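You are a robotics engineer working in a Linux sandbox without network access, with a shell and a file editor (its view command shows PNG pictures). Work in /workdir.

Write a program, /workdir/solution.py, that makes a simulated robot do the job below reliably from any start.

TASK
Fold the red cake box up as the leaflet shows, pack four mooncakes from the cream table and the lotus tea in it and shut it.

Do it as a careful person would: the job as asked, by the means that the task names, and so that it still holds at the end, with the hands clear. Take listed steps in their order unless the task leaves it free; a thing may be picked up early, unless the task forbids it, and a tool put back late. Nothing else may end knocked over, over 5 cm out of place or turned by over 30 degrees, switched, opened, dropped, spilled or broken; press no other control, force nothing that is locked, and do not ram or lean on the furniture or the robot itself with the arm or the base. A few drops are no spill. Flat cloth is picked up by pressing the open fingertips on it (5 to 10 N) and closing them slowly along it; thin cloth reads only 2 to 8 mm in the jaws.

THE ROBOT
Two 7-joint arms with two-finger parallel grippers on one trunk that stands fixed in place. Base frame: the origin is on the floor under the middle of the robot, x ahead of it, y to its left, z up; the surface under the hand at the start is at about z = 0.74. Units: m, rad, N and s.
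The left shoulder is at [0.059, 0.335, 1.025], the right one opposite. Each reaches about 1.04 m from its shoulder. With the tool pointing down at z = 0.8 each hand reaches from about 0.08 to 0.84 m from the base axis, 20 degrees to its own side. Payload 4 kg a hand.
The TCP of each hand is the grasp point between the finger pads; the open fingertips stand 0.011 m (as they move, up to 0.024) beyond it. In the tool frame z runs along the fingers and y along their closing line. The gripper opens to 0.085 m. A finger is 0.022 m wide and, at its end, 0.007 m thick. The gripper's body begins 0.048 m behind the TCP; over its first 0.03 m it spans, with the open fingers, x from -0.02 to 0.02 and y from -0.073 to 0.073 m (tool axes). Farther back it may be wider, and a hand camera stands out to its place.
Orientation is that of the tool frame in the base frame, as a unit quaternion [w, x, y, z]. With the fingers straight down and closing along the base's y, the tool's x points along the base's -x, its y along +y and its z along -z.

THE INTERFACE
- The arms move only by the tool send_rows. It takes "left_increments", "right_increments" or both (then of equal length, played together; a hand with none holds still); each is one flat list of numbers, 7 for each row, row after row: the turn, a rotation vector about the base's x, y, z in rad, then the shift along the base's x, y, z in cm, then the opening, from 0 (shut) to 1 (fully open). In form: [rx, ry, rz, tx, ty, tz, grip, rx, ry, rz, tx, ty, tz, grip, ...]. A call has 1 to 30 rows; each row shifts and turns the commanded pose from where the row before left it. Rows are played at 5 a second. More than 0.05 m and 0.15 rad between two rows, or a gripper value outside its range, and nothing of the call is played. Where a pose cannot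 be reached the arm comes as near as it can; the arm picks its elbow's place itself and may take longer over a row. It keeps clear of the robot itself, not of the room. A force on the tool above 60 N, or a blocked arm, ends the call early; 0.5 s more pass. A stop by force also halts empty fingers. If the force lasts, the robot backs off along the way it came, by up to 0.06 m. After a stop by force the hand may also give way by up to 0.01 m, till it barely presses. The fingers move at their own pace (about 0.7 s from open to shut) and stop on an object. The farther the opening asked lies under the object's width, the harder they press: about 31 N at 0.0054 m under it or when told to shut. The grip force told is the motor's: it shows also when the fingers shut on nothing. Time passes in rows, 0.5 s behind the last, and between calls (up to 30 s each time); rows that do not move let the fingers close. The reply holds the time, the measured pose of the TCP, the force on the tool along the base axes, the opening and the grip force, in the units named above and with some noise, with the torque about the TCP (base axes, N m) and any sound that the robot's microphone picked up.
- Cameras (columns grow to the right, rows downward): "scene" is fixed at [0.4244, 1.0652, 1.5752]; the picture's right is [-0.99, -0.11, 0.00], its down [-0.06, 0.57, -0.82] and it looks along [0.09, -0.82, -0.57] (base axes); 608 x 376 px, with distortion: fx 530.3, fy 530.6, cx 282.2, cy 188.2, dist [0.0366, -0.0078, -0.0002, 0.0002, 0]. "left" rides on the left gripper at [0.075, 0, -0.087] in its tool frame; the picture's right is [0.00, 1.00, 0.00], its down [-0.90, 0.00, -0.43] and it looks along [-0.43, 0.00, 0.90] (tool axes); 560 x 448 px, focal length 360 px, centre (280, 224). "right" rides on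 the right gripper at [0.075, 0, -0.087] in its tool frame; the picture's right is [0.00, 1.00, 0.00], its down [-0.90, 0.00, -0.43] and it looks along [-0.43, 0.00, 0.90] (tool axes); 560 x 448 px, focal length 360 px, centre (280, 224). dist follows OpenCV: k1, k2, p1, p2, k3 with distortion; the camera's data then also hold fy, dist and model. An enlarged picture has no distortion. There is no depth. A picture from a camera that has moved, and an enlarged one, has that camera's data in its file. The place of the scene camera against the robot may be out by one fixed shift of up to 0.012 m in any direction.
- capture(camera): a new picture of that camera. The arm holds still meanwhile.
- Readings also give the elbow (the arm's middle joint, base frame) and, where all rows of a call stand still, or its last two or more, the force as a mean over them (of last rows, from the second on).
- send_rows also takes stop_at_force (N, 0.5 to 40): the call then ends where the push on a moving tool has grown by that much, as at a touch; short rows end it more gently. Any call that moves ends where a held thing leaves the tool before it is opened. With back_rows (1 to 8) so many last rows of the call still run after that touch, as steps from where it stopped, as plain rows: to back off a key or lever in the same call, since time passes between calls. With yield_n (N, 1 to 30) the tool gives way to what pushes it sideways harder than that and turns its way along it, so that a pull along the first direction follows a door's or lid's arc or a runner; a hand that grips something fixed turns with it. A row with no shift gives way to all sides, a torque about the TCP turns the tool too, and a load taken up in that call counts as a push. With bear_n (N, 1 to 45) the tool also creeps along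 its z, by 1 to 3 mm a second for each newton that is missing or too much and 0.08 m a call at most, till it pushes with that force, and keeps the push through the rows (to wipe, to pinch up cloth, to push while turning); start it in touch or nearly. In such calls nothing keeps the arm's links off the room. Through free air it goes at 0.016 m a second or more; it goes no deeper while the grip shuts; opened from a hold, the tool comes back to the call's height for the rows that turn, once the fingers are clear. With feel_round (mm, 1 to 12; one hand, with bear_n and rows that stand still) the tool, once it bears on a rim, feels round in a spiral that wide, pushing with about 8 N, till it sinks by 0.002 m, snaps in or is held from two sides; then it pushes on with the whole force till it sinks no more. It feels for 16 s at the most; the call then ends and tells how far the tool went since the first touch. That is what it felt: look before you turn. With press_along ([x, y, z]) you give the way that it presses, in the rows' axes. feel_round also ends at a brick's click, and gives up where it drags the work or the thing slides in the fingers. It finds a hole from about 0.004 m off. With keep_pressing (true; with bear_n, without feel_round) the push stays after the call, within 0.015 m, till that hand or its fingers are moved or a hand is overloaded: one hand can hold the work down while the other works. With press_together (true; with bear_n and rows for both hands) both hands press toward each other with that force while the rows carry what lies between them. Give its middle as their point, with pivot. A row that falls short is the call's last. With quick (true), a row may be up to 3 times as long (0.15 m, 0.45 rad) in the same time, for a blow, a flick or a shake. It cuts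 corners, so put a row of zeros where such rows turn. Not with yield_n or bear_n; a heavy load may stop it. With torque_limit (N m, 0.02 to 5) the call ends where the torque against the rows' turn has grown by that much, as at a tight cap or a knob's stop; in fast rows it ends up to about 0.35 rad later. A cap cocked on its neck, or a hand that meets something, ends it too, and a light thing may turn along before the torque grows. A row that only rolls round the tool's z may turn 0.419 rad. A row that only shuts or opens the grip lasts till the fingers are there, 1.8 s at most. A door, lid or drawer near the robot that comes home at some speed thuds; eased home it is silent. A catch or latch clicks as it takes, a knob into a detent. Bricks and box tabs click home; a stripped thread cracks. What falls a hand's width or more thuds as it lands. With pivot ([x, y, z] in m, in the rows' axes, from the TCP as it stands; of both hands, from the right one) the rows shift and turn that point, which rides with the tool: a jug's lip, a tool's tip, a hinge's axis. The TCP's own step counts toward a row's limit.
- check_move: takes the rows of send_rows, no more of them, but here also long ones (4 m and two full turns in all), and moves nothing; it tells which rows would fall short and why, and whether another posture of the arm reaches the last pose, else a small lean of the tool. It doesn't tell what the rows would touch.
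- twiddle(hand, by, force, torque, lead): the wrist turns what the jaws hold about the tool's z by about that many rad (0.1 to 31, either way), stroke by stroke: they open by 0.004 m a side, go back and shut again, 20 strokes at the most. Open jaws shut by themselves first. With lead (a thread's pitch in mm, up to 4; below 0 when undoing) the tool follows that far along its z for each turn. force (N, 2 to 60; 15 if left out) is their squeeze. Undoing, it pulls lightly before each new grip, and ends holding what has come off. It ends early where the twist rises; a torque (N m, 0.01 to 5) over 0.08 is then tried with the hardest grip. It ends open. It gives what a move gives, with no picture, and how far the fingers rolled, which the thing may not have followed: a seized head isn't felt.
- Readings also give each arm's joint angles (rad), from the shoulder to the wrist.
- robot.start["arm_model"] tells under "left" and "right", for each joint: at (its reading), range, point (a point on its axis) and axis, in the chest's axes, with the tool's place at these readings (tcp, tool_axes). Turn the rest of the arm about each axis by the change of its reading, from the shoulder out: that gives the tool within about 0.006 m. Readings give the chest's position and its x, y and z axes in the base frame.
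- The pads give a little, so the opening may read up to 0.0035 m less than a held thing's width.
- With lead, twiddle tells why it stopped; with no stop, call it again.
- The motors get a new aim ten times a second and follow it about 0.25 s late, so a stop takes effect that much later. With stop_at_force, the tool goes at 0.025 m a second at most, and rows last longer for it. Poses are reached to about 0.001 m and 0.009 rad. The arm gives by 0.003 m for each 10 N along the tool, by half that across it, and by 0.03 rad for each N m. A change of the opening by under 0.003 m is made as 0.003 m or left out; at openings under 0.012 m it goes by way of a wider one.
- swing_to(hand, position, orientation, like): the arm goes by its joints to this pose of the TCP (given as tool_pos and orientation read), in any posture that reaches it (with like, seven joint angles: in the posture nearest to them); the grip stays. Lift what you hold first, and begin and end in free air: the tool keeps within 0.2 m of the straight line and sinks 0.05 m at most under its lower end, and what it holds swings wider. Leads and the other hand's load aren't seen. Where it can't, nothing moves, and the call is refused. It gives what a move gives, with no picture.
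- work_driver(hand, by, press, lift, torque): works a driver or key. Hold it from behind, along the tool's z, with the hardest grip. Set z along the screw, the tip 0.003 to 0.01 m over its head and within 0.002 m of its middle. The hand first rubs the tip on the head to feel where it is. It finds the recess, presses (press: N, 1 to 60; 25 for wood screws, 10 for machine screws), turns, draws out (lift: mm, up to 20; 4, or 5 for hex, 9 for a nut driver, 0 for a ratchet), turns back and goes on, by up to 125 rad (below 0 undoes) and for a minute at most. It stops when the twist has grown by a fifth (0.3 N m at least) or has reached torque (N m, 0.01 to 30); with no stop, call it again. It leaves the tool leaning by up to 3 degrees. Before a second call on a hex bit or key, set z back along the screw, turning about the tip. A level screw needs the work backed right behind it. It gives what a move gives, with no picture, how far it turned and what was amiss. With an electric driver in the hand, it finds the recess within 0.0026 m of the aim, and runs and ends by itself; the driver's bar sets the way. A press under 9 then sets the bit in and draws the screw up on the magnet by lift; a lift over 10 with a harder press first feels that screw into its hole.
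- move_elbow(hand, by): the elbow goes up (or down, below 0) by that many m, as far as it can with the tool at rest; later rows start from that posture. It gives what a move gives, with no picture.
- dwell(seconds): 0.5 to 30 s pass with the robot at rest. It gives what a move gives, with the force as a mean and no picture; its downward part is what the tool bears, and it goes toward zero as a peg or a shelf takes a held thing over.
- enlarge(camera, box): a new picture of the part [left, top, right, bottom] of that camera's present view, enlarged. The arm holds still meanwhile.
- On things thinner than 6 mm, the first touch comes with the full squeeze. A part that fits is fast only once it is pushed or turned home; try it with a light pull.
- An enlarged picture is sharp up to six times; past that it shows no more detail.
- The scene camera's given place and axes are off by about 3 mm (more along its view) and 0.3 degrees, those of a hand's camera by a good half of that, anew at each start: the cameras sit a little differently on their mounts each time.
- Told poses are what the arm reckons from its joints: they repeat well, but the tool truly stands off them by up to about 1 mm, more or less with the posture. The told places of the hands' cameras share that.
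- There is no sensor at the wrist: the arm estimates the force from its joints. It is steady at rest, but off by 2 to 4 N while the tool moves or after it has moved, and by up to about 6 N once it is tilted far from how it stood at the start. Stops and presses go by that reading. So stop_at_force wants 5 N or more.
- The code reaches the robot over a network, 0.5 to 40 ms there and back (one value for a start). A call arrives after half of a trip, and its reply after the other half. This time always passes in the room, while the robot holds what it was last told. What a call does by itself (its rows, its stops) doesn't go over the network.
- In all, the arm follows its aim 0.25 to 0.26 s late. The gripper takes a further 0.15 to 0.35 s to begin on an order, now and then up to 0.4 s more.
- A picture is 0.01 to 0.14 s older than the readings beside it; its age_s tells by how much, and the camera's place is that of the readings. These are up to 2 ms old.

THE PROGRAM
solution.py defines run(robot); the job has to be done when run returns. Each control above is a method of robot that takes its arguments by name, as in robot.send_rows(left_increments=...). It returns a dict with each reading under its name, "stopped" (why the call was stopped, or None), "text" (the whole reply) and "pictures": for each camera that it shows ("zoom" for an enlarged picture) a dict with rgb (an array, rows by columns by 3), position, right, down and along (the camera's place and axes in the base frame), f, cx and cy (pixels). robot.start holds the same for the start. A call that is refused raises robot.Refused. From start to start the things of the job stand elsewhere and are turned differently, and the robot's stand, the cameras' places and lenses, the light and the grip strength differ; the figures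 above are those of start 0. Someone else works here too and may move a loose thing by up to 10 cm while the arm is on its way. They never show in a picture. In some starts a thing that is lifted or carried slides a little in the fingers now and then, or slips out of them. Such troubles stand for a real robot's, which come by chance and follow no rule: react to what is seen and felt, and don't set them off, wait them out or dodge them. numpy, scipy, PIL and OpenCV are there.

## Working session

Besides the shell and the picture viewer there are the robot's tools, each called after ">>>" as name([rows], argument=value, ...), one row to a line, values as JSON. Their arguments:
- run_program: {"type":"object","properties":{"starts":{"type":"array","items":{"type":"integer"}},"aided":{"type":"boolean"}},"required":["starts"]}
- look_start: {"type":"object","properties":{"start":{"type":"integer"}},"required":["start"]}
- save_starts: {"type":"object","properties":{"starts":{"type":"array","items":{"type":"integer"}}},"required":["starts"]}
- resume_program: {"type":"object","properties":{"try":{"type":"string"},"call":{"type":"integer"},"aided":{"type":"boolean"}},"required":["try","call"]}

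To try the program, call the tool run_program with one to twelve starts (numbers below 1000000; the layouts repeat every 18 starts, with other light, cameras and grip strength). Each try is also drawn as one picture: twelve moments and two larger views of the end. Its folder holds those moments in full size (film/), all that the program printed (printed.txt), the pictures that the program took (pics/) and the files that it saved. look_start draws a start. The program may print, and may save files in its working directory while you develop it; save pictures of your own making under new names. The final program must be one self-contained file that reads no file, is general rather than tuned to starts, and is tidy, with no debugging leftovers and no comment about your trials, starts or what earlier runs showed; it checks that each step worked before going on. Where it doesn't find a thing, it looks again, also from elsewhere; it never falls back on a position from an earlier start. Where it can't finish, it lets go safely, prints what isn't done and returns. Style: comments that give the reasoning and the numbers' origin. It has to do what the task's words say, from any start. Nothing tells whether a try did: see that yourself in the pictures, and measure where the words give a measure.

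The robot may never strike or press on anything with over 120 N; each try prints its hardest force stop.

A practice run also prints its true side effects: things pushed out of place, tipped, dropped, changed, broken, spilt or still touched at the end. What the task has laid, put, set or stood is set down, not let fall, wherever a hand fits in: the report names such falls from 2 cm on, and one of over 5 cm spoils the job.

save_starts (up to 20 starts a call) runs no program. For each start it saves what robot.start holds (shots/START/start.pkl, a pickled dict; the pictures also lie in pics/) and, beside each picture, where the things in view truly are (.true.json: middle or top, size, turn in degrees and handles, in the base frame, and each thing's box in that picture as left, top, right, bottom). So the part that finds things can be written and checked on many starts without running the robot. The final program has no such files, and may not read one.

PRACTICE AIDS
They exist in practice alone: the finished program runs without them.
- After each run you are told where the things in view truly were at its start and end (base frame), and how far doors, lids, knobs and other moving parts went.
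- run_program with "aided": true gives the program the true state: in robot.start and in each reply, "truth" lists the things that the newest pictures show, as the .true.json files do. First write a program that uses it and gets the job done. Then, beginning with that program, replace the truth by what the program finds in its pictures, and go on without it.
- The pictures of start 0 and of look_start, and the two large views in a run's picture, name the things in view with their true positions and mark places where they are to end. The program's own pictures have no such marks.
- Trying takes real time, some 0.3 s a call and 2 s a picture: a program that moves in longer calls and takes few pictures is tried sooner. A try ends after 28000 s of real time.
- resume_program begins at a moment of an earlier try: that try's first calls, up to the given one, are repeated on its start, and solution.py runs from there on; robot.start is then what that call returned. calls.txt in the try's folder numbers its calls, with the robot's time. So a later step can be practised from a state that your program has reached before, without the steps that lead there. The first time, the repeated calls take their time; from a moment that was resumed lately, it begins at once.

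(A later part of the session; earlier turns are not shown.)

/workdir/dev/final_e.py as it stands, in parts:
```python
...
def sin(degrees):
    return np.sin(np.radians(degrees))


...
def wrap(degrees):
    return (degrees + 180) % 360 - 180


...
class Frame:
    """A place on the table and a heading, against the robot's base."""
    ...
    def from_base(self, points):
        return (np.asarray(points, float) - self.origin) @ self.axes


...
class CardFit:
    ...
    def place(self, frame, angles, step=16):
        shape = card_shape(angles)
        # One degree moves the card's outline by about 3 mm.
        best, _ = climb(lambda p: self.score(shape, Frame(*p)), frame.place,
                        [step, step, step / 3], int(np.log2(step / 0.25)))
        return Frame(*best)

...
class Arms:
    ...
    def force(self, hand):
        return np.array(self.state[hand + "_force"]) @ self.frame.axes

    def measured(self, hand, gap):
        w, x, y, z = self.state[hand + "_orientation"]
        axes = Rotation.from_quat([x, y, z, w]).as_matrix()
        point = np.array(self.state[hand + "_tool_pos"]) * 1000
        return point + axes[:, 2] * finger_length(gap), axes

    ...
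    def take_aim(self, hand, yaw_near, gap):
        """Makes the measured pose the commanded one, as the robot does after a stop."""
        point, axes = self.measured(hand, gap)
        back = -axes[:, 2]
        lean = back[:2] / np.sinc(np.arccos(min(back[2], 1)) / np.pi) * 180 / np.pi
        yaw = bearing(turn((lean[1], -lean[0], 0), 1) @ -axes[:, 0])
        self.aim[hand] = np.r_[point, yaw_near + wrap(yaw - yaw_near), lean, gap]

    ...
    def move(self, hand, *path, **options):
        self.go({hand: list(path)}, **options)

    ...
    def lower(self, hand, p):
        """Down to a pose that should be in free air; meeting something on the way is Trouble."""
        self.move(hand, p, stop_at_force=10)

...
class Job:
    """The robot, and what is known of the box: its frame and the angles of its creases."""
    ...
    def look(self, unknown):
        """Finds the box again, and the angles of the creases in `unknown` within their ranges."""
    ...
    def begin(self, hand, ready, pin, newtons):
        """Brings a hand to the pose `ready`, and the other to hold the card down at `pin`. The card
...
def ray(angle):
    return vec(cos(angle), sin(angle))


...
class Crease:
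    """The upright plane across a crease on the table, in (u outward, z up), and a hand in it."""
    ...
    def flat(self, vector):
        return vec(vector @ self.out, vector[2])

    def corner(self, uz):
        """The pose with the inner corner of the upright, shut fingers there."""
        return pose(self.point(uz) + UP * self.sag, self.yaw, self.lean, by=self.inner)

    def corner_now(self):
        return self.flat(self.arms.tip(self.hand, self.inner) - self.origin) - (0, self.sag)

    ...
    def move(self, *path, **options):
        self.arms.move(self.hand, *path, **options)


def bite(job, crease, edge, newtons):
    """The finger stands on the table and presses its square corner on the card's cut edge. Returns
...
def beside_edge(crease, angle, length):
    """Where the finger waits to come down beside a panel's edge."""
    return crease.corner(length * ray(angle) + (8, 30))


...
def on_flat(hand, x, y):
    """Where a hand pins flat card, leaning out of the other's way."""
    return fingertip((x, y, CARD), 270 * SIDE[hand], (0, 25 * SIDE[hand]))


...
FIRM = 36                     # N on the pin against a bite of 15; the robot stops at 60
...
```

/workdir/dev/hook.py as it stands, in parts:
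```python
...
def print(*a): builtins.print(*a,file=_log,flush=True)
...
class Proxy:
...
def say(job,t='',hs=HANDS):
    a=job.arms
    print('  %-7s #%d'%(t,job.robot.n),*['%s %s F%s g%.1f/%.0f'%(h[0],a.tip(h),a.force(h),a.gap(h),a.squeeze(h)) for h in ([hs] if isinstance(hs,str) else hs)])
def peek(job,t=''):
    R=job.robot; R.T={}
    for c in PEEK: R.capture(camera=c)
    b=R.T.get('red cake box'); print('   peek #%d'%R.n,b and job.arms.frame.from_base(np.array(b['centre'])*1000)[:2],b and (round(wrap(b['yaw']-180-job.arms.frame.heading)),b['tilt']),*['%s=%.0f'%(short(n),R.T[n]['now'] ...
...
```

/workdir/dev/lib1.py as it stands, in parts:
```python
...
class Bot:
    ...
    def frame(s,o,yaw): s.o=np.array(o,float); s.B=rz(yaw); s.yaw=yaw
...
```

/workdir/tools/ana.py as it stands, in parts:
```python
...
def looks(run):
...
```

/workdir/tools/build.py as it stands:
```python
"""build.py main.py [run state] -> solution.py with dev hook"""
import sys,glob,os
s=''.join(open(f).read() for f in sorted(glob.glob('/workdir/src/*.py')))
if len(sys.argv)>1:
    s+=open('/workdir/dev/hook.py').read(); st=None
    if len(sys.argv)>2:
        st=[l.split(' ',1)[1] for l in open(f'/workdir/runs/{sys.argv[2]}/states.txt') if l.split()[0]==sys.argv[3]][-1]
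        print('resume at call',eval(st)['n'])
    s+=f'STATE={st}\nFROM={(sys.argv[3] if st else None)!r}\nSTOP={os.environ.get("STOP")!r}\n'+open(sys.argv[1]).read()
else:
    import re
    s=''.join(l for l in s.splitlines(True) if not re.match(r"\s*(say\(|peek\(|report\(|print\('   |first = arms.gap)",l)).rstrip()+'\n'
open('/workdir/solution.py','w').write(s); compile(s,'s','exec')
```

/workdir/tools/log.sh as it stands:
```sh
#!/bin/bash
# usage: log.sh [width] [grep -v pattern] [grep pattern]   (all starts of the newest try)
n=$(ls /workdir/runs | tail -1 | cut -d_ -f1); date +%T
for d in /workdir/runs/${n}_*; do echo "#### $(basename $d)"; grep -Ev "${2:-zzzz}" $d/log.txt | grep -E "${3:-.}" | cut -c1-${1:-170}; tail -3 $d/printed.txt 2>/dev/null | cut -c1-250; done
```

View /workdir/view/m.png

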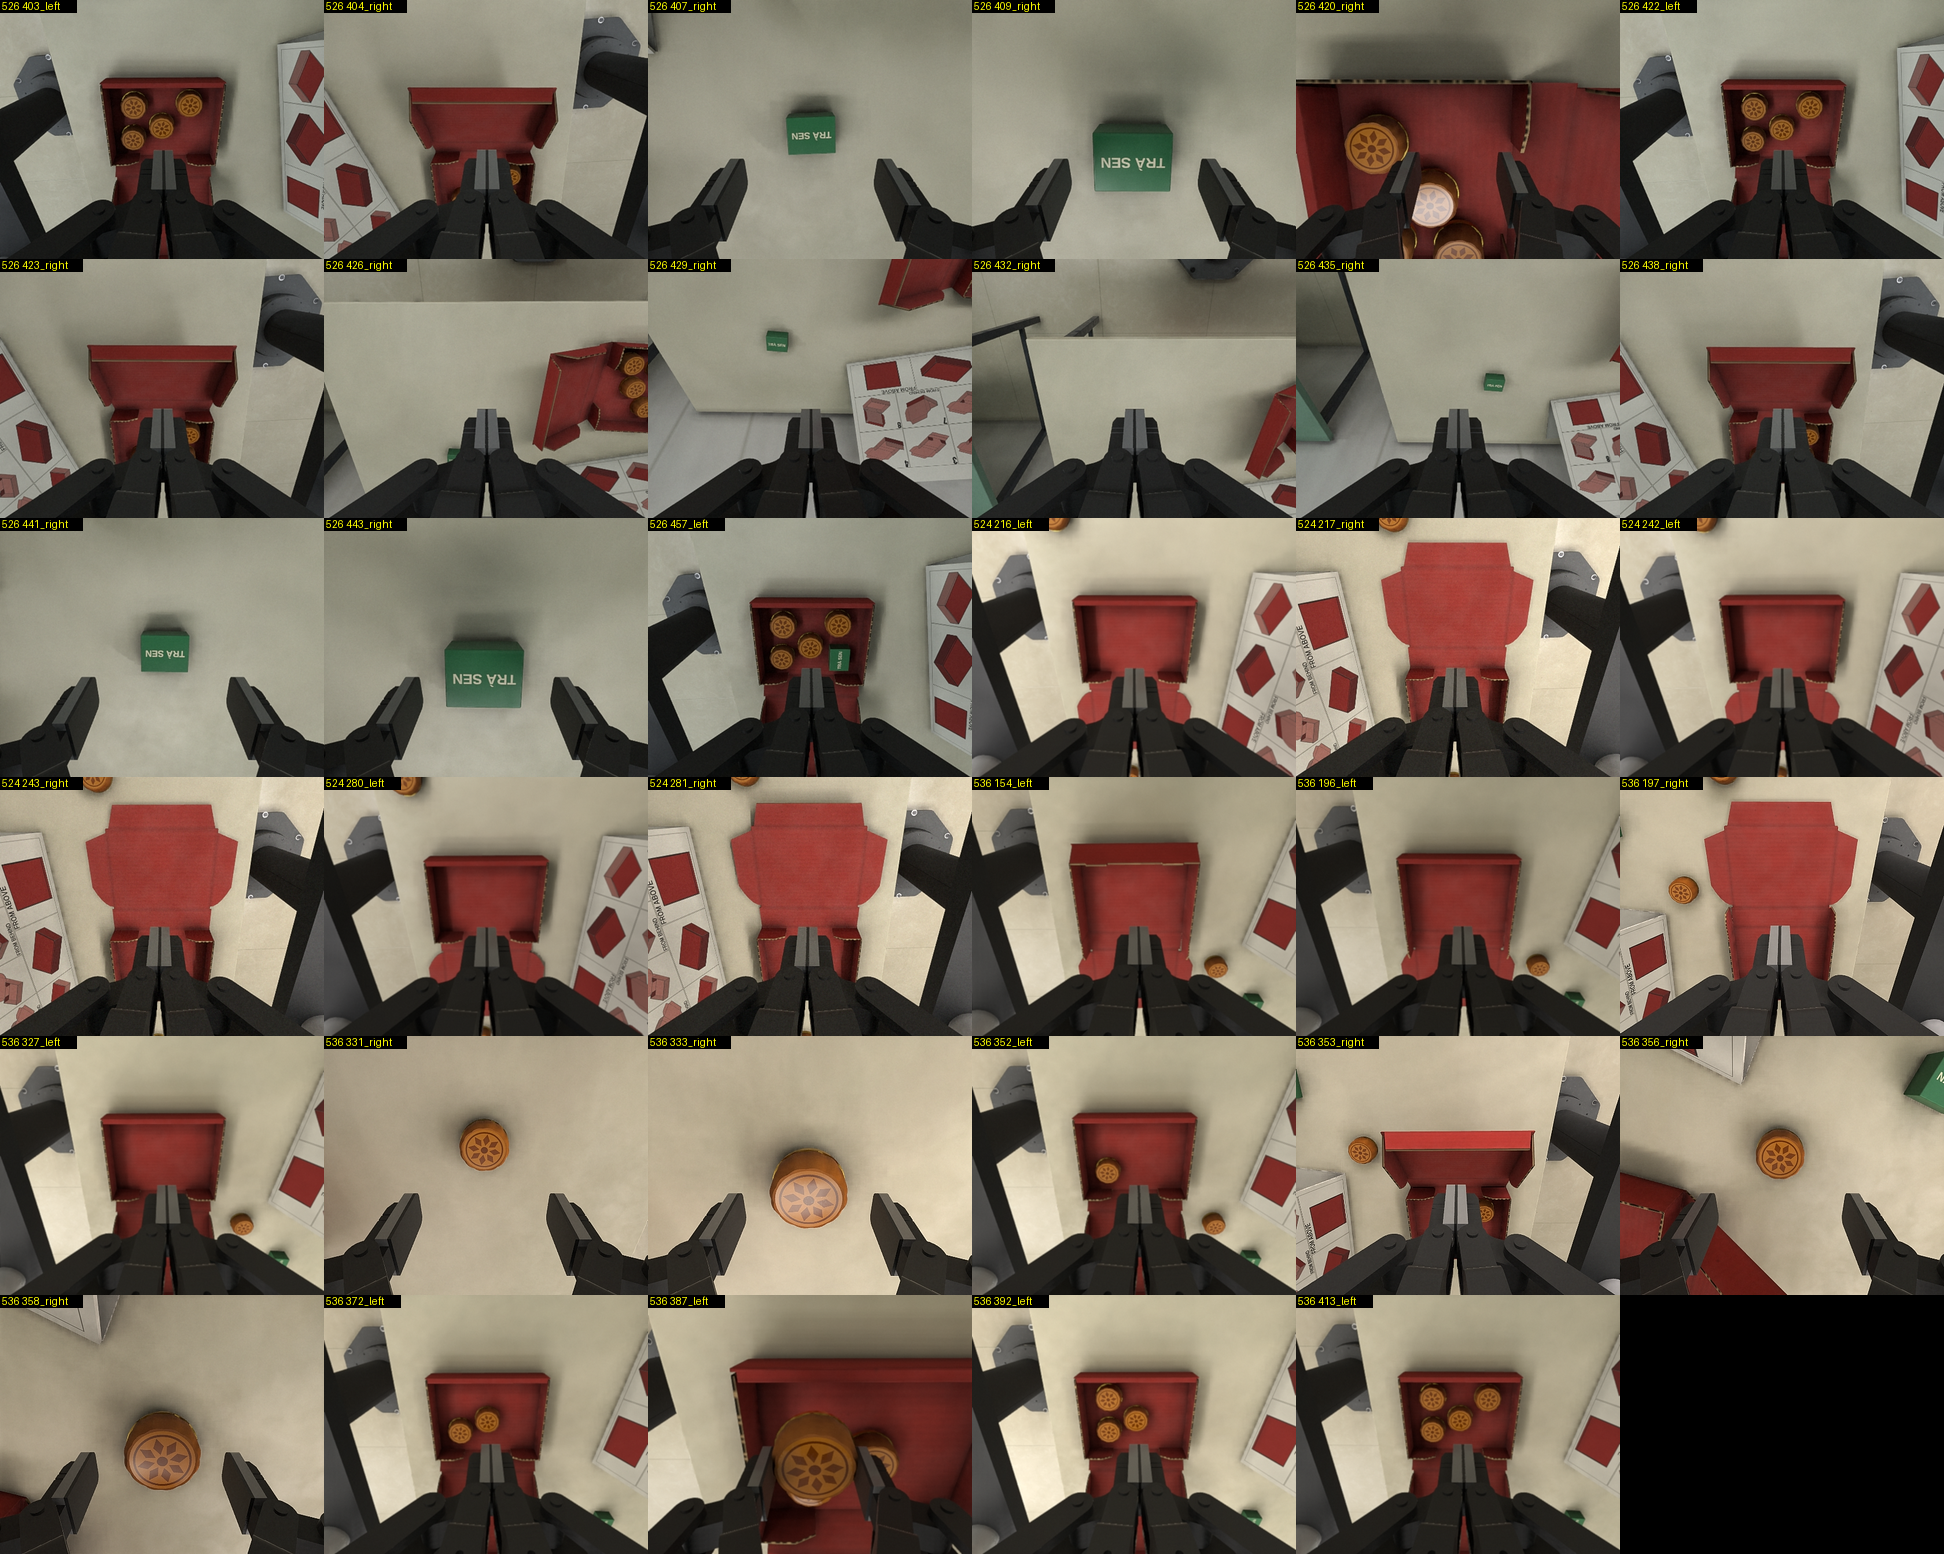

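```bash
cd /workdir; sed -n 183,280p runs/091_start524/calls.txt | tr '\n' ';' | sed 's/ s send_rows//g'; echo; cat dev/hook.py | head -120
```

```text
183 343.9;184 344.6;185 346.0;186 347.7;187 348.6;188 349.3;189 350.0;190 352.1;191 354.0;192 354.9;193 358.1;194 363.6 s dwell;195 365.5;196 367.0;197 369.1;198 370.6;199 372.1;200 372.8;201 373.5;202 376.8;203 377.9;204 381.4;205 381.4 s capture;206 381.4 s capture;207 385.1;208 387.3;209 389.0;210 389.9;211 390.6;212 391.3;213 393.0;214 394.9;215 395.8;216 396.5;217 398.6;218 399.9;219 401.8;220 402.7;221 405.2;222 410.7 s dwell;223 413.4;224 415.6;225 418.5;226 420.0;227 421.5;228 422.2;229 422.9;230 426.2;231 429.9;232 433.4;233 438.9 s dwell;234 442.8;235 446.4;236 451.9 s dwell;237 455.7;238 456.8;239 459.9;240 459.9 s capture;241 459.9 s capture;242 464.8;243 466.3;244 468.1;245 468.9;246 469.7;247 470.4;248 471.1;249 472.5;250 474.2;251 475.1;252 477.2;253 479.3;254 481.0;255 481.9;256 485.4;257 487.6;258 493.1 s dwell;259 495.4;260 497.2;261 502.0;262 502.0 s capture;263 502.0 s capture;264 508.4;265 510.0;266 511.7;267 512.6;268 513.3;269 514.0;270 516.2;271 518.0;272 518.9;273 521.2;274 522.3;275 524.0;276 524.9;277 528.6;278 530.7;279 536.2 s dwell;280 538.5;
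import builtins, time
_log=open('log.txt','w'); _jl=open('joints.txt','w')
def print(*a): builtins.print(*a,file=_log,flush=True)
np.set_printoptions(precision=1,suppress=True,linewidth=200)
class Proxy:
    def __init__(s,robot,n=0): s._r=robot; s.n=n; s.T={}; s.start=robot.start; s.Refused=robot.Refused; s.pics=0; s.clock=0; s.things=[]; s.tclock=-1
    def __getattr__(s,name):
        f=getattr(s._r,name)
        def g(**k):
            r=f(**k); s.n+=1; s.clock=r.get('clock',s.clock)
            if name=='capture':
                s.pics+=1; builtins.print(repr((s.pics,k['camera'],[t for t in r.get('truth',[]) if t['name'] in('mooncake','lotus tea','red cake box')])),file=open('truth.txt','a'))
                for t in r.get('truth',[]):
                    if t['name'].startswith('red cake box'): s.T[t['name'].replace('red cake box ','').replace('left','far').replace('right','near').replace('lid wing','wing').replace('lid flap','flap')]=t
                new=[t for t in r.get('truth',[]) if t['name'] in('mooncake','lotus tea')]
                s.things=new+[t for t in s.things if s.clock-s.tclock<1 and all(np.linalg.norm(np.subtract(t['centre'],u['centre']))>.01 for u in new)]; s.tclock=s.clock
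            if 'left_joint angles' in r: builtins.print(s.n,name[:4],*[np.round(np.degrees(r[h+'_joint angles'])).astype(int) for h in HANDS],file=_jl,flush=True)
            x=[l for l in r['text'].split('\n') if l.strip() and not l.startswith(('left_','right_','chest','clock')) and 'joints allow' not in l and 'stops so far' not in l]
            if name!='capture' and (x or r['stopped']): print('   !! #%d t=%.1f'%(s.n,s.clock),str(x or r['stopped'])[:230])
            return r
        return g
def short(n): return ''.join(w[0] for w in n.split())
def report(job,names=(),tag='look'):
    R=job.robot; b=R.T.get('red cake box'); s='%s #%d t=%.0f p%d %s'%(tag,R.n,R.clock,R.pics,job.arms.frame.place)
    if b: s+=' err%s'%(job.arms.frame.place-vec(b['centre'][0]*1000,b['centre'][1]*1000,wrap(b['yaw']-180)))
    for n in PANELS:
        t=R.T.get(n,{}).get('now')
        if n in names: s+=' %s=%.0f/%s'%(short(n),job.angles[n],'%.0f'%t if t is not None else '?')
        elif t is not None and abs(t-job.angles[n])>4: s+=' (%s %.0f)'%(short(n),t)
    print(s)
    if b: builtins.print(repr(dict(n=R.n,pics=R.pics,place=job.arms.frame.place.tolist(),angles=dict(job.angles),box=[b['centre'],b['yaw']],true={n:t.get('now') for n,t in R.T.items()},names=list(names),white={h:np.array(job.white[h]).tolist() for h in HANDS})),file=open('looks.txt','a'))
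_look=Job.look
def look(job,unknown,*a,**k):
    job.robot.T={}; r=_look(job,unknown,*a,**k); report(job,unknown); return r
Job.look=look
def say(job,t='',hs=HANDS):
    a=job.arms
    print('  %-7s #%d'%(t,job.robot.n),*['%s %s F%s g%.1f/%.0f'%(h[0],a.tip(h),a.force(h),a.gap(h),a.squeeze(h)) for h in ([hs] if isinstance(hs,str) else hs)])
def peek(job,t=''):
    R=job.robot; R.T={}
    for c in PEEK: R.capture(camera=c)
    b=R.T.get('red cake box'); print('   peek #%d'%R.n,b and job.arms.frame.from_base(np.array(b['centre'])*1000)[:2],b and (round(wrap(b['yaw']-180-job.arms.frame.heading)),b['tilt']),*['%s=%.0f'%(short(n),R.T[n]['now']) for n in PANELS if 'now' in R.T.get(n,{})])
PEEK=['scene']
def dump(job,name):
    st=dict(n=job.robot.n,place=job.arms.frame.place.tolist(),aim={h:job.arms.aim[h].tolist() for h in HANDS},white={h:np.array(job.white[h]).tolist() for h in HANDS},angles={k:float(v) for k,v in job.angles.items()},edge=float(job.edge),cam=job.camera_error.tolist(),items=[(i.kind,i.at.tolist(),float(i.heading),i.size,float(i.match),bool(i.whole)) for i in job.items])
    builtins.print(name,repr(st),file=open('states.txt','a')); print('== %s #%d t=%.0f real %.0f'%(name,job.robot.n,job.robot.clock,time.time()-T0))
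def restore(robot,st):
    job=Job(Proxy(robot,st['n'])); job.arms.frame=Frame(*st['place']); job.arms.aim={h:np.array(v) for h,v in st['aim'].items()}
    job.white={h:np.array(v) for h,v in st['white'].items()}; job.angles=st['angles']; job.edge=st['edge']; job.camera_error=np.array(st.get('cam',np.zeros((2,2))))
    job.items=[Item(k,np.array(a),h,s,m,True) for k,a,h,s,m,*_ in st['items']]; return job
T0=time.time()
def terr(job,item):
    T=[t for t in job.robot.things if (t['name']=='mooncake')==(item.kind=='cake')]
    if not T: return ''
    t=min(T,key=lambda t:np.linalg.norm(np.array(t['centre'][:2])*1000-item.at))
    return 'err%s'%(item.at-np.array(t['centre'][:2])*1000)+(' %.0f'%((item.heading-t['yaw']+90)%180-90) if item.kind=='tea' else '')+(' tilt%d'%t['tilt'] if t['tilt'] else '')
def el(job):
    s=job.arms.state; print(*['%s elbow %s q %s'%(h,np.array(s[h+'_elbow'])*1000,np.round(np.array(s[h+'_joint angles'])*57.3)) for h in HANDS])
_in_jaws=in_jaws
def in_jaws(job,hand,kind):
    arms=job.arms; view=job.view(hand); column,row=view.pixels(arms.frame.to_base(arms.tip(hand))).astype(int)
    print('   jawcam',kind,column,row,'%.2f'%view.tinge[kind][row-20:row+20,column-20:column+20].mean())
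    return _in_jaws(job,hand,kind)
```

```bash
cd /workdir; cat > dev/see.py <<'E'
def run(robot):
    job=Job(Proxy(robot)); a=job.arms
    job.robot.capture(camera='scene'); job.robot.capture(camera='right'); job.robot.capture(camera='left'); b=job.robot.T['red cake box']
    a.frame=Frame(b['centre'][0]*1000,b['centre'][1]*1000,wrap(b['yaw']-180))
    say(job,'now'); print({n:(t.get('now'),a.frame.from_base(np.array(t['centre'])*1000)) for n,t in job.robot.T.items() if n in('flap','lid','back wall') and 'centre' in t})
E
python3 tools/build.py dev/see.py; sed -n 174,183p runs/091_start524/calls.txt | tr '\n' ';'
```

```text
174 329.2 s send_rows;175 330.7 s send_rows;176 331.4 s send_rows;177 332.1 s send_rows;178 335.5 s send_rows;179 336.6 s send_rows;180 340.2 s send_rows;181 340.2 s capture;182 340.2 s capture;183 343.9 s send_rows;
```

>>> resume_program(try="091_start524", call=194, aided=true)

```text
start 524: the program ran to its end; ended at 364 s after 3 calls; force stops 0; side effects: cake box lid is still touched; picture: runs/092_start524/film.png
truly, at the start (base frame, m): red cake box middle [0.515, 0.061, 0.741], turned 158.0 degrees; mooncake middle [0.476, -0.367, 0.753], turned -21.0 degrees; red cake box inside top [0.514, 0.06, 0.743], turned 158.0 degrees; mooncake middle [0.594, -0.319, 0.753], turned -9.0 degrees; mooncake middle [0.529, 0.374, 0.753], turned -43.0 degrees; mooncake middle [0.381, 0.288, 0.753], turned -111.0 degrees; lotus tea middle [0.764, -0.411, 0.754], turned 40.0 degrees; red cake box left lid wing middle [0.543, -0.188, 0.741], turned to 0.0 degrees (shut 90.0, open 0.0); red cake box lid middle [0.433, -0.139, 0.741], turned to 0.0 degrees (shut 90.0, open 0.0); red cake box lid flap middle [0.394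, -0.232, 0.741], turned to 0.0 degrees (shut 90.0, open 0.0); red cake box front wall middle [0.557, 0.164, 0.741], turned to -0.0 degrees (shut 90.0, open 0.0); red cake box wall top middle [0.568, 0.189, 0.741], turned to -0.0 degrees (shut 90.0, open 0.0); red cake box inner wall middle [0.578, 0.214, 0.741], turned to -0.0 degrees (shut 90.0, open 0.0); red cake box left back ear middle [0.594, -0.09, 0.741], turned to 0.0 degrees (shut 90.0, open 0.0); red cake box right front ear middle [0.437, 0.215, 0.741], turned to -0.0 degrees (shut 90.0, open 0.0); red cake box back wall middle [0.473, -0.041, 0.741], turned to -0.0 degrees (shut 90.0, open 0.0)
truly, at the end (base frame, m): red cake box middle [0.505, 0.065, 0.742], turned 178.0 degrees; mooncake middle [0.476, -0.367, 0.753], turned -21.0 degrees; red cake box inside top [0.505, 0.063, 0.743], turned 178.0 degrees; mooncake middle [0.594, -0.319, 0.753], turned -9.0 degrees; mooncake middle [0.381, 0.288, 0.753], turned -111.0 degrees; lotus tea middle [0.764, -0.411, 0.754], turned 40.0 degrees; red cake box lid middle [0.496, -0.151, 0.741], turned to 0.0 degrees (shut 90.0, open 0.0); red cake box lid flap middle [0.492, -0.252, 0.742], turned to 2.9 degrees (shut 90.0, open 0.0); red cake box back wall middle [0.501, -0.046, 0.741], turned to -0.0 degrees (shut 90.0, open 0.0); red cake box right lid wing middle [0.376, -0.15, 0.742], turned to 0.1 degrees (shut 90.0, open 0.0); red cake box left lid wing middle [0.617, -0.159, 0.742], turned to 0.1 degrees (shut 90.0, open 0.0); red cake box right side middle [0.398, 0.069, 0.766], turned to 89.5 degrees (shut 90.0, open 0.0); red cake box inner wall middle [0.508, 0.144, 0.766], turned to 86.9 degrees (shut 90.0, open 0.0); red cake box wall top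 middle [0.508, 0.148, 0.789], turned to 92.2 degrees (shut 90.0, open 0.0); red cake box front wall middle [0.508, 0.151, 0.766], turned to 89.4 degrees (shut 90.0, open 0.0); box leaflet middle [0.813, -0.029, 0.873], turned -92.0 degrees
truly, parts that move: red cake box left lid wing turns from 90 (shut) to 0 (open) degrees: 0 at the start, 0 to 0.1 on the way, 0.1 at the end; red cake box lid turns from 90 (shut) to 0 (open) degrees: 0 at the start, 0 to 0.1 on the way, 0 at the end; red cake box lid flap turns from 90 (shut) to 0 (open) degrees: 0 at the start, 0 to 2.9 on the way, 2.9 at the end; red cake box front wall turns from 90 (shut) to 0 (open) degrees: -0 at the start, -0 to 93.8 on the way, 89.4 at the end; red cake box wall top turns from 90 (shut) to 0 (open) degrees: -0 at the start, -0.3 to 92.3 on the way, 92.2 at the end; red cake box inner wall turns from 90 (shut) to 0 (open) degrees: -0 at the start, -0.2 to 114.7 on the way, 86.9 at the end; red cake box left back ear turns from 90 (shut) to 0 (open) degrees: 0 at the start, -18 to 155 on the way, 90.9 at the end; red cake box right front ear turns from 90 (shut) to 0 (open) degrees: -0 at the start, -16.7 to 153.3 on the way, 89.6 at the end
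```

```bash
cd /workdir; tools/log.sh 300
```

```text
01:47:38
#### 092_start524
  now     #3 l [  -2.6 -197.8    5.9] F[-1.   2.7 32.4] g0.0/29 r [  -3.2 -325.7   23.9] F[ 1.8 -0.7 -0.1] g0.0/32
{'lid': (0.0, array([  -1.5, -216.2,    1. ])), 'flap': (2.9, array([  -1.9, -317.3,    2. ])), 'back wall': (-0.0, array([  -0.1, -111.1,    1. ]))}
```

>>> resume_program(try="091_start524", call=222, aided=true)

```text
start 524: the program ran to its end; ended at 411 s after 3 calls; force stops 0; side effects: cake box lid is still touched; cake box flap is still touched; picture: runs/093_start524/film.png
truly, at the start (base frame, m): red cake box middle [0.515, 0.061, 0.741], turned 158.0 degrees; mooncake middle [0.476, -0.367, 0.753], turned -21.0 degrees; red cake box inside top [0.514, 0.06, 0.743], turned 158.0 degrees; mooncake middle [0.594, -0.319, 0.753], turned -9.0 degrees; mooncake middle [0.529, 0.374, 0.753], turned -43.0 degrees; mooncake middle [0.381, 0.288, 0.753], turned -111.0 degrees; lotus tea middle [0.764, -0.411, 0.754], turned 40.0 degrees; red cake box left lid wing middle [0.543, -0.188, 0.741], turned to 0.0 degrees (shut 90.0, open 0.0); red cake box lid middle [0.433, -0.139, 0.741], turned to 0.0 degrees (shut 90.0, open 0.0); red cake box lid flap middle [0.394, -0.232, 0.741], turned to 0.0 degrees (shut 90.0, open 0.0); red cake box front wall middle [0.557, 0.164, 0.741], turned to -0.0 degrees (shut 90.0, open 0.0); red cake box wall top middle [0.568, 0.189, 0.741], turned to -0.0 degrees (shut 90.0, open 0.0); red cake box inner wall middle [0.578, 0.214, 0.741], turned to -0.0 degrees (shut 90.0, open 0.0); red cake box left back ear middle [0.594, -0.09, 0.741], turned to 0.0 degrees (shut 90.0, open 0.0); red cake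 box right front ear middle [0.437, 0.215, 0.741], turned to -0.0 degrees (shut 90.0, open 0.0); red cake box back wall middle [0.473, -0.041, 0.741], turned to -0.0 degrees (shut 90.0, open 0.0)
truly, at the end (base frame, m): red cake box middle [0.504, 0.07, 0.742], turned 178.0 degrees; mooncake middle [0.476, -0.367, 0.753], turned -21.0 degrees; red cake box inside top [0.504, 0.068, 0.743], turned 178.0 degrees; mooncake middle [0.594, -0.319, 0.753], turned -9.0 degrees; mooncake middle [0.381, 0.288, 0.753], turned -111.0 degrees; lotus tea middle [0.764, -0.411, 0.754], turned 40.0 degrees; red cake box lid flap middle [0.494, -0.235, 0.76], turned to 69.5 degrees (shut 90.0, open 0.0); red cake box lid middle [0.497, -0.146, 0.741], turned to 0.0 degrees (shut 90.0, open 0.0); red cake box back wall middle [0.5, -0.041, 0.741], turned to -0.0 degrees (shut 90.0, open 0.0); red cake box right lid wing middle [0.376, -0.145, 0.742], turned to 0.1 degrees (shut 90.0, open 0.0); red cake box right back ear middle [0.422, -0.01, 0.766], turned to 90.6 degrees (shut 90.0, open 0.0); red cake box left lid wing middle [0.617, -0.154, 0.742], turned to 0.1 degrees (shut 90.0, open 0.0); red cake box right side middle [0.398, 0.074, 0.766], turned to 89.5 degrees (shut 90.0, open 0.0); red cake box inner wall middle [0.507, 0.149, 0.766], turned to 86.9 degrees (shut 90.0, open 0.0); red cake box wall top middle [0.507, 0.153, 0.789], turned to 92.2 degrees (shut 90.0, open 0.0); red cake box front wall middle [0.507, 0.157, 0.766], turned to 89.4 degrees (shut 90.0, open 0.0)
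truly, parts that move: red cake box left lid wing turns from 90 (shut) to 0 (open) degrees: 0 at the start, 0 to 0.1 on the way, 0.1 at the end; red cake box lid turns from 90 (shut) to 0 (open) degrees: 0 at the start, 0 to 0 on the way, 0 at the end; red cake box lid flap turns from 90 (shut) to 0 (open) degrees: 0 at the start, 0 to 69.5 on the way, 69.5 at the end; red cake box front wall turns from 90 (shut) to 0 (open) degrees: -0 at the start, -0 to 89.4 on the way, 89.4 at the end; red cake box wall top turns from 90 (shut) to 0 (open) degrees: -0 at the start, -0 to 92.2 on the way, 92.2 at the end; red cake box inner wall turns from 90 (shut) to 0 (open) degrees: -0 at the start, -0 to 86.9 on the way, 86.9 at the end; red cake box left back ear turns from 90 (shut) to 0 (open) degrees: 0 at the start, 0 to 0 on the way, 0 at the end; red cake box right front ear turns from 90 (shut) to 0 (open) degrees: -0 at the start, -0 to -0 on the way, -0 at the end
```

```bash
cd /workdir; tools/log.sh 300; cp dev/final_e.py solution.py
```

```text
01:49:33
#### 093_start524
  now     #3 l [  -1.6 -197.4    5.8] F[-2.3  6.6 33.7] g0.0/29 r [  -2.2 -324.2   23.8] F[ 1.7 -5.7  1. ] g0.0/29
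{'flap': (69.5, array([   0.7, -305.2,   20. ])), 'lid': (0.0, array([   0.5, -216.1,    1. ])), 'back wall': (-0.0, array([  -0.1, -111.1,    1. ]))}
```

```bash
cd /workdir; cat dev/flap.py; cat dev/full.py; cat tools/build.py; grep -h -A3 "bite" runs/0[78]*/log.txt 2>/dev/null | grep bite | tail -40 | cut -c1-200
```

```text
def run(robot):
    job=restore(robot,STATE)
    bend(job,["flap"],fold_panel,116,69,{"back wall":(-5,45)})
NAMES='laid sides ears front bears wall flaps back packed shut'.split()
def run(robot):
    job=restore(robot,STATE) if STATE else Job(Proxy(robot))
    first=NAMES.index(FROM)+1 if STATE else 0
    for name,(what,step) in list(zip(NAMES,STEPS))[first:]:
        try: step(job); dump(job,name)
        except Trouble as e:
            print('GIVE UP',what,e); builtins.print('GIVE UP',what,e); say(job); peek(job); el(job); break
        if name==STOP: break
    else: builtins.print('DONE')
    job.attempt(Job.stand_back)
"""build.py main.py [run state] -> solution.py with dev hook"""
import sys,glob,os
s=''.join(open(f).read() for f in sorted(glob.glob('/workdir/src/*.py')))
if len(sys.argv)>1:
    s+=open('/workdir/dev/hook.py').read(); st=None
    if len(sys.argv)>2:
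        st=[l.split(' ',1)[1] for l in open(f'/workdir/runs/{sys.argv[2]}/states.txt') if l.split()[0]==sys.argv[3]][-1]
        print('resume at call',eval(st)['n'])
    s+=f'STATE={st}\nFROM={(sys.argv[3] if st else None)!r}\nSTOP={os.environ.get("STOP")!r}\n'+open(sys.argv[1]).read()
else:
    import re
    s=''.join(l for l in s.splitlines(True) if not re.match(r"\s*(say\(|peek\(|report\(|print\('   |first = arms.gap)",l)).rstrip()+'\n'
open('/workdir/solution.py','w').write(s); compile(s,'s','exec')
   bite [91.1 -1.8] [99.4 -0.8] [12.7  4.2] [ -0.4 -43.8   7. ] [-3.  -2.6 35.1]
   bite [27.1 -1.6] [38.5 -0.4] [16.3  4.6] [  30.9 -227.6    6.2] [ 1.4 -1.2 26.2]
   bite [26.8 -1.3] [39.9 -0.4] [16.   4.8] [  29.5 -227.6    6.1] [ 2.7 -0.2 26.2]
   bite [21.7  1.4] [38.4 -0.4] [17.7  3. ] [  32.  -226.     6.3] [ 6.  -1.8 26.1]
   bite [27.  -0.3] [39.7 -0.6] [20.4  4.2] [  30.3 -226.     6.3] [ 6.5 -2.  25.4]
   bite [32.2 -5.5] [40.1 -0.2] [14.8  2.2] [ -29.1 -227.1    6.2] [-2.9  1.9 32.2]
   bite [32.2 -5.5] [39.9 -0.3] [14.7  3.3] [ -29.2 -227.1    6.1] [-4.   2.  32.5]
   bite [30.6 -5.5] [40.4 -0.2] [18.2  3.1] [ -28.6 -227.     6.2] [-2.7  3.9 31.9]
   bite [28.5 -5.3] [38.9 -0.1] [18.2  2.7] [ -29.  -227.     6.1] [-4.7  4.1 32.2]
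   bite [30.6 -2. ] [42.4 -0.5] [16.6  3.8] [   1.1 -196.4    6.2] [-2.3  1.8 29.6]
   bite [27.2 -2.2] [39.3 -0.2] [17.1  2.2] [   1.1 -193.4    5.7] [-3.   3.3 30.4]
   bite [37.4 -1.4] [47.7 -0.4] [15.4  5.9] [51.6 -1.2  6.1] [-0.1 -3.7 36. ]
   bite [36.7 -1.1] [47.7 -0.3] [18.1  7.5] [51.3 -1.2  6.1] [ 1.  -3.3 35.4]
   bite [37.4 -4.7] [46.7 -0.3] [15.9  2.3] [-49.1  -1.9   6. ] [-2.5 -2.9 35.5]
   bite [36.7 -5.1] [47.5 -0.2] [17.5  2.5] [-47.8  -1.9   6. ] [-4.4 -3.1 36. ]
   bite [92. -1.] [102.6  -0.3] [13.6  3.3] [  0.7 -43.9   5.9] [-1.  -1.4 34.9]
   bite [89.1 -2.1] [99.4 -0.3] [13.2  2.9] [  0.7 -47.1   6. ] [-1.2 -2.2 35. ]
   bite [29. -2.] [39.9 -0.6] [17.4  7.6] [  29.8 -227.1    6.7] [-0.9 -0.5 32.6]
   bite [27.4 -1.3] [39.5 -0.7] [14.9  4.8] [  29.7 -227.1    6.8] [ 1.3 -1.1 31.1]
   bite [23.9 -0.8] [39.6 -0.4] [19.2  3.3] [  30.6 -225.     6.7] [ 1.7  0.5 28.7]
   bite [27.  -1.6] [39.1 -0.5] [19.7  4.8] [  30.4 -225.     6.8] [ 2.7  0.1 28.5]
   bite [26.8 -5.8] [39.1 -0.9] [15.1 -0.1] [ -30.4 -224.4    6.6] [-5.8  2.8 34. ]
   bite [27.5 -6.1] [39.6 -0.9] [15.8 -1.4] [ -29.5 -224.4    6.7] [-6.5  2.5 34.3]
   bite [27.5 -3. ] [39.5 -0.6] [16.4  3.1] [  -0.6 -195.     6.7] [-2.9  2.7 33.1]
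   bite [26.8 -2.3] [39.5 -0.8] [18.  3.] [  -0.6 -195.     6.7] [-3.1  3.3 33.3]
   bite [23.2 -3.2] [39.4 -0.9] [20.4  5.1] [  -0.6 -194.7    6.6] [-3.8  5.1 33.3]
   bite [24.1 -1.9] [38.4 -0.9] [20.   4.3] [  -0.6 -194.7    6.5] [-3.6  5.5 33.4]
   bite [24.4 -1.4] [41.1  0.4] [16.8  3.5] [   1.8 -197.3    6.9] [-1.9  1.1 31.3]
   bite [21.8 -2.3] [39.4  0.7] [17.6  4.1] [   1.8 -195.7    6.8] [-0.4  2.  31.8]
   bite [29.5 -0.8] [40.9 -0.8] [18.   5.6] [  31.2 -226.9    6.8] [ 1.  -0.6 26. ]
   bite [28.3 -1.1] [39.6 -0.6] [15.8  4.8] [  32.2 -226.9    6.8] [ 0.8 -0.6 26.1]
   bite [28.6 -4.9] [38.4 -0.4] [18.1  1.7] [ -30.5 -226.5    7. ] [-0.8  2.4 33. ]
   bite [29.9 -5.1] [39.4 -0.1] [17.2  2.2] [ -28.9 -226.5    6.8] [-1.7  2.4 33.3]
   bite [15.6 -2.2] [40.8  0.4] [22.2  2.2] [   1.8 -197.4    6.9] [-5.   6.8 32.1]
   bite [19.  -1.6] [39.5  0.8] [24.8  2.5] [   1.8 -196.1    6.7] [-4.7  8.1 32.2]
   bite [17.9  1.2] [39.3 -0.8] [23.1  3.9] [  32.4 -227.4    7. ] [ 7.4 -0.9 23.4]
   bite [20.1  2. ] [39.3 -0.7] [25.6  6.3] [  31.7 -227.4    6.9] [11.1 -1.3 21.9]
   bite [26.  -6.3] [37.7 -0.5] [22.5  1.3] [ -29.  -225.6    6.9] [-3.3  3.1 34.1]
   bite [24.  -5.7] [39.3  1. ] [23.6  2.8] [ -26.7 -225.6    6.7] [-6.2  4.3 33.7]
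   bite [18.7 -1.9] [37.6  0.9] [22.8  4.6] [   1.1 -194.8    6.6] [-3.  -0.4 33.4]
```

```bash
cd /workdir; cat > dev/bite.py <<'E'
def setup(robot):
    job=Job(Proxy(robot)); a=job.arms
    job.robot.capture(camera='scene'); job.robot.capture(camera='right'); job.robot.capture(camera='left'); b=job.robot.T['red cake box']
    a.frame=Frame(b['centre'][0]*1000,b['centre'][1]*1000-2,wrap(b['yaw']-180)); job.edge=a.frame.place[0]-180
    job.angles.update({"near side":89,"far side":89,"near front ear":90,"far front ear":90,"near back ear":90,"far back ear":90,"front wall":90,"wall top":90,"inner wall":90})
    a.take_aim('right',-270,0); a.take_aim('left',270,0)
    job.look({"back wall": (-5, 70), "flap": (-5, 70)})
    return job
def run(robot):
    job=setup(robot); a=job.arms
    crease = Crease(a, "flap", "right", -270); length=40
    job.begin("right", beside_edge(crease, 0, length), on_flat("left", 0, -185), FIRM)
    for newtons in (17,17,20,20,23):
        a.lower("right", crease.corner((48, 6)))
        past = bite(job, crease, 40, newtons)
        print('newtons',newtons,'past %.1f'%past, 'axis', a.measured('right',0)[1][:,2]@a.frame.axes*57.3)
        for ang in range(3,25,3):
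            crease.move(crease.corner(length * ray(ang) - (past, 0)), step=5)
            job.robot.T={}; job.robot.capture(camera='scene')
            print('   ',ang,crease.corner_now(),crease.flat(a.force('right')),job.robot.T.get('flap',{}).get('now'))
        crease.move(crease.corner((length + 8, length * sin(20))), crease.corner((length + 8, 6)), step=12)
        peek(job)
        if job.robot.T['flap']['now']>1.5: break
E
python3 tools/build.py dev/bite.py
```

```text
(no output)
```

>>> resume_program(try="091_start524", call=182, aided=true)

```text
start 524: the program ran to its end; ended at 382 s after 74 calls; force stops 0; side effects: cake box lid is still touched; picture: runs/094_start524/film.png
truly, at the start (base frame, m): red cake box middle [0.515, 0.061, 0.741], turned 158.0 degrees; mooncake middle [0.476, -0.367, 0.753], turned -21.0 degrees; red cake box inside top [0.514, 0.06, 0.743], turned 158.0 degrees; mooncake middle [0.594, -0.319, 0.753], turned -9.0 degrees; mooncake middle [0.529, 0.374, 0.753], turned -43.0 degrees; mooncake middle [0.381, 0.288, 0.753], turned -111.0 degrees; lotus tea middle [0.764, -0.411, 0.754], turned 40.0 degrees; red cake box left lid wing middle [0.543, -0.188, 0.741], turned to 0.0 degrees (shut 90.0, open 0.0); red cake box lid middle [0.433, -0.139, 0.741], turned to 0.0 degrees (shut 90.0, open 0.0); red cake box lid flap middle [0.394, -0.232, 0.741], turned to 0.0 degrees (shut 90.0, open 0.0); red cake box front wall middle [0.557, 0.164, 0.741], turned to -0.0 degrees (shut 90.0, open 0.0); red cake box wall top middle [0.568, 0.189, 0.741], turned to -0.0 degrees (shut 90.0, open 0.0); red cake box inner wall middle [0.578, 0.214, 0.741], turned to -0.0 degrees (shut 90.0, open 0.0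); red cake box left back ear middle [0.594, -0.09, 0.741], turned to 0.0 degrees (shut 90.0, open 0.0); red cake box right front ear middle [0.437, 0.215, 0.741], turned to -0.0 degrees (shut 90.0, open 0.0); red cake box back wall middle [0.473, -0.041, 0.741], turned to -0.0 degrees (shut 90.0, open 0.0)
truly, at the end (base frame, m): red cake box middle [0.505, 0.064, 0.742], turned 178.0 degrees; mooncake middle [0.476, -0.367, 0.753], turned -21.0 degrees; red cake box inside top [0.505, 0.063, 0.743], turned 178.0 degrees; mooncake middle [0.594, -0.319, 0.753], turned -9.0 degrees; mooncake middle [0.381, 0.288, 0.753], turned -111.0 degrees; lotus tea middle [0.764, -0.411, 0.754], turned 40.0 degrees; red cake box lid middle [0.497, -0.152, 0.741], turned to 0.0 degrees (shut 90.0, open 0.0); red cake box lid flap middle [0.493, -0.253, 0.744], turned to 7.7 degrees (shut 90.0, open 0.0); red cake box back wall middle [0.501, -0.046, 0.741], turned to -0.0 degrees (shut 90.0, open 0.0); red cake box right lid wing middle [0.376, -0.15, 0.742], turned to 0.1 degrees (shut 90.0, open 0.0); red cake box left lid wing middle [0.617, -0.16, 0.742], turned to 0.1 degrees (shut 90.0, open 0.0); red cake box right back ear middle [0.422, -0.016, 0.766], turned to 90.6 degrees (shut 90.0, open 0.0); red cake box left back ear middle [0.581, -0.021, 0.766], turned to 90.9 degrees (shut 90.0, open 0.0); red cake box right side middle [0.398, 0.068, 0.766], turned to 89.5 degrees (shut 90.0, open 0.0); red cake box left side middle [0.611, 0.06, 0.766], turned to 89.5 degrees (shut 90.0, open 0.0); red cake box inner wall middle [0.508, 0.144, 0.766], turned to 86.9 degrees (shut 90.0, open 0.0)
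truly, parts that move: red cake box left lid wing turns from 90 (shut) to 0 (open) degrees: 0 at the start, 0 to 0.1 on the way, 0.1 at the end; red cake box lid turns from 90 (shut) to 0 (open) degrees: 0 at the start, 0 to 0.1 on the way, 0 at the end; red cake box lid flap turns from 90 (shut) to 0 (open) degrees: 0 at the start, 0 to 25.8 on the way, 7.7 at the end; red cake box front wall turns from 90 (shut) to 0 (open) degrees: -0 at the start, -0 to 93.8 on the way, 89.4 at the end; red cake box wall top turns from 90 (shut) to 0 (open) degrees: -0 at the start, -0.3 to 92.3 on the way, 92.2 at the end; red cake box inner wall turns from 90 (shut) to 0 (open) degrees: -0 at the start, -0.2 to 114.7 on the way, 86.9 at the end; red cake box left back ear turns from 90 (shut) to 0 (open) degrees: 0 at the start, -18 to 155 on the way, 90.9 at the end; red cake box right front ear turns from 90 (shut) to 0 (open) degrees: -0 at the start, -16.7 to 153.3 on the way, 89.6 at the end
```

```bash
cd /workdir; tools/log.sh 200; cp dev/final_e.py solution.py
```

```text
01:59:43
#### 094_start524
look #6 t=341 p5 [503.8  61.   -2.3] err[-0.2 -2.  -0.3] bw=-2/0 f=22/0
   bite [27.9 -2.5] [38.6 -0.3] [17.9  3.6] [   0.9 -195.5    6. ] [-2.2  1.4 33.5]
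newtons 17 past 10.8 axis [ -0.1  -1.  -57.3]
    3 [39.1  2.1] [16.9 -4. ] 3.5
    6 [39.1  3.8] [16.8 -4.7] 5.8
    9 [38.7  6.1] [16.4 -4.4] 9.7
    12 [38.3  8. ] [16.3 -4.2] 12.0
    15 [37.7 10.1] [16.2 -2.7] 15.4
    18 [26.2 12.5] [ 0.7 -0.7] 0.0
    21 [25.4 15. ] [ 0.6 -1.7] 0.0
    24 [24.9 16.6] [ 0.3 -2.2] 0.0
   peek #33 [1.1 0.8] (0, 0) bw=-0 l=0 f=0 fs=90 fw=0 fbe=91 ns=90 nw=0 nbe=91
   bite [30.6 -2. ] [39.7 -0.5] [16.1  1.1] [   0.9 -196.4    6. ] [-1.9  2.3 33.3]
newtons 17 past 9.1 axis [ -0.1  -0.9 -57.3]
    3 [39.3  1.6] [15.1 -2.1] 3.1
    6 [39.3  3.4] [14.3 -2.8] 5.6
    9 [38.8  5.9] [13.9 -3.4] 9.3
    12 [38.4  8. ] [14.  -3.5] 12.1
    15 [37.9 10.1] [14.1 -2.7] 14.5
    18 [28.2 12.7] [ 1.  -0.9] 0.4
    21 [27.4 15.2] [ 0.4 -1.6] 0.4
    24 [25.7 16.8] [ 0.7 -1.5] 0.4
   peek #53 [1.1 0.6] (0, 0) bw=-0 l=0 f=0 fs=90 fw=0 fbe=91 ns=90 nw=0 nbe=91
   bite [26.6 -2.7] [39.5 -0.4] [21.2  3.3] [   0.9 -196.2    6. ] [-2.1  3.3 33.6]
newtons 20 past 12.8 axis [  0.   -1.3 -57.3]
    3 [38.9  2.1] [19.8 -1.4] 4.1
    6 [38.6  4. ] [19.2 -2.3] 6.6
    9 [38.4  5.4] [19.  -2.6] 9.0
    12 [38.   8.3] [18.4 -3.5] 13.0
    15 [37.6  9.8] [18.6 -3.9] 15.4
    18 [37.2 11.9] [18.6 -3.3] 18.3
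    21 [36.1 14.9] [18.4 -1.8] 23.0
    24 [35.2 16.8] [18.5 -0.7] 25.8
   peek #74 [0.8 0.9] (0, 0) bw=-0 l=0 f=8 fs=90 fw=0 fbe=91 ns=90 nw=0 nbe=91
```

```bash
cd /workdir; python3 - <<'E'
import glob,collections
from numpy import float64, array
import numpy as np
D=collections.defaultdict(list)
for f in sorted(glob.glob('runs/0[6-9]*/looks.txt')):
    for l in open(f):
        try: r=eval(l)
        except Exception as e: continue
        for n in r['names']:
            t=r['true'].get(n)
            if t is not None and t<50 and any(k in n for k in('flap','wing','side','front wall')): D[n].append((round(t),round(float(r['angles'][n])),f.split('/')[1][:3]))
for n,v in D.items(): print(n,sorted(v))
E
grep -n "def angle" -A32 src/30_sight.py; grep -h "Trouble" runs/08[1-9]*/printed.txt runs/091*/printed.txt | cut -c1-90 | sort | uniq -c
```

```text
near wing [(0, -7, '062'), (0, -7, '062'), (0, -7, '062'), (0, -6, '062'), (0, -5, '062'), (0, -4, '062'), (0, -3, '062'), (0, 42, '062'), (0, 42, '062'), (4, 0, '076'), (4, 2, '079'), (5, -6, '070'), (5, -5, '062'), (5, 0, '079'), (7, -7, '079')]
flap [(0, -7, '070'), (0, -6, '070'), (0, -4, '062'), (0, 7, '070'), (0, 8, '070'), (0, 8, '076'), (0, 10, '070'), (0, 22, '094'), (1, -7, '070'), (8, -4, '079'), (19, 22, '085'), (26, 26, '082')]
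far wing [(0, -7, '076'), (0, -2, '076'), (4, -4, '076'), (4, -2, '076'), (4, -2, '079'), (5, 4, '076'), (14, 8, '076'), (14, 10, '076'), (14, 11, '076'), (14, 24, '076')]
front wall [(9, -7, '076'), (9, 3, '076')]
136:    def angle(self, frame, angles, name, low, high):
137-        def score(angle):
138-            return self.score(card_shape({**angles, name: angle}), frame)
139-        rough = max(np.arange(low, high + 1, 3), key=score)
140-        return float(max(rough + np.arange(-2, 2.1, 0.5), key=score))
141-
142-    def quality(self, frame, angles):
143-        """The share of the drawn card that is red indeed, where no gripper hides it."""
144-        shape = card_shape(angles)
145-        red = told = 0
146-        for view in self.views:
147-            canvas = view.draw_card(shape, frame)
148-            card = np.maximum(view.card, np.maximum(*view.colour.values()))
149-            red += covered(card, canvas)
150-            told += covered(np.maximum(card, view.clear), canvas)
151-        return red / max(told, 5000)
152-
153-
154-def table_edge(views):
155-    """x of the table's front edge, or None. It runs across the robot's front, and is the farthest
156-    sharp line that crosses the whole of a view."""
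157-    xs, ys = np.arange(220.0, 520.0), np.arange(-600.0, 600.0, 4)
158-    grid = np.stack([*np.meshgrid(xs, ys, indexing="ij"), np.full((len(xs), len(ys)), TABLE)], -1)
159-    steps = []
160-    for view in views:
161-        uv = view.pixels(grid).astype(np.float32)
162-        free = view.clear * (1 - cv2.dilate(view.card, np.ones((9, 9))))
163-        grey, free = (cv2.remap(np.float32(image), uv[..., 0], uv[..., 1], cv2.INTER_LINEAR)
164-                      for image in (np.log(view.grey + 5), free))
165-        step = grey[3:] - grey[:-3]
166-        steps.append(np.ma.array(step, mask=np.minimum(free[3:], free[:-3]) < 0.95))
167-    step = np.ma.concatenate(steps, axis=1)
168-    strength = np.abs(np.ma.median(step, axis=1).filled(0)) * (step.count(axis=1) > 60)
      4 Trouble in crease_back_wall: the jaws missed the flap
      3 Trouble in fetch: stopped in row 1 (right hand): the force on the tool changed by as much 
      1 Trouble in fetch: the jaws missed the cake
      1 Trouble in fetch: the tea is not where it was seen
      2 Trouble in fetch: the tea slipped out on the way
      2 Trouble in fold_panel: the finger did not find the card's edge
      2 Trouble in roll_front: the inner wall did not come up to the front wall
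```

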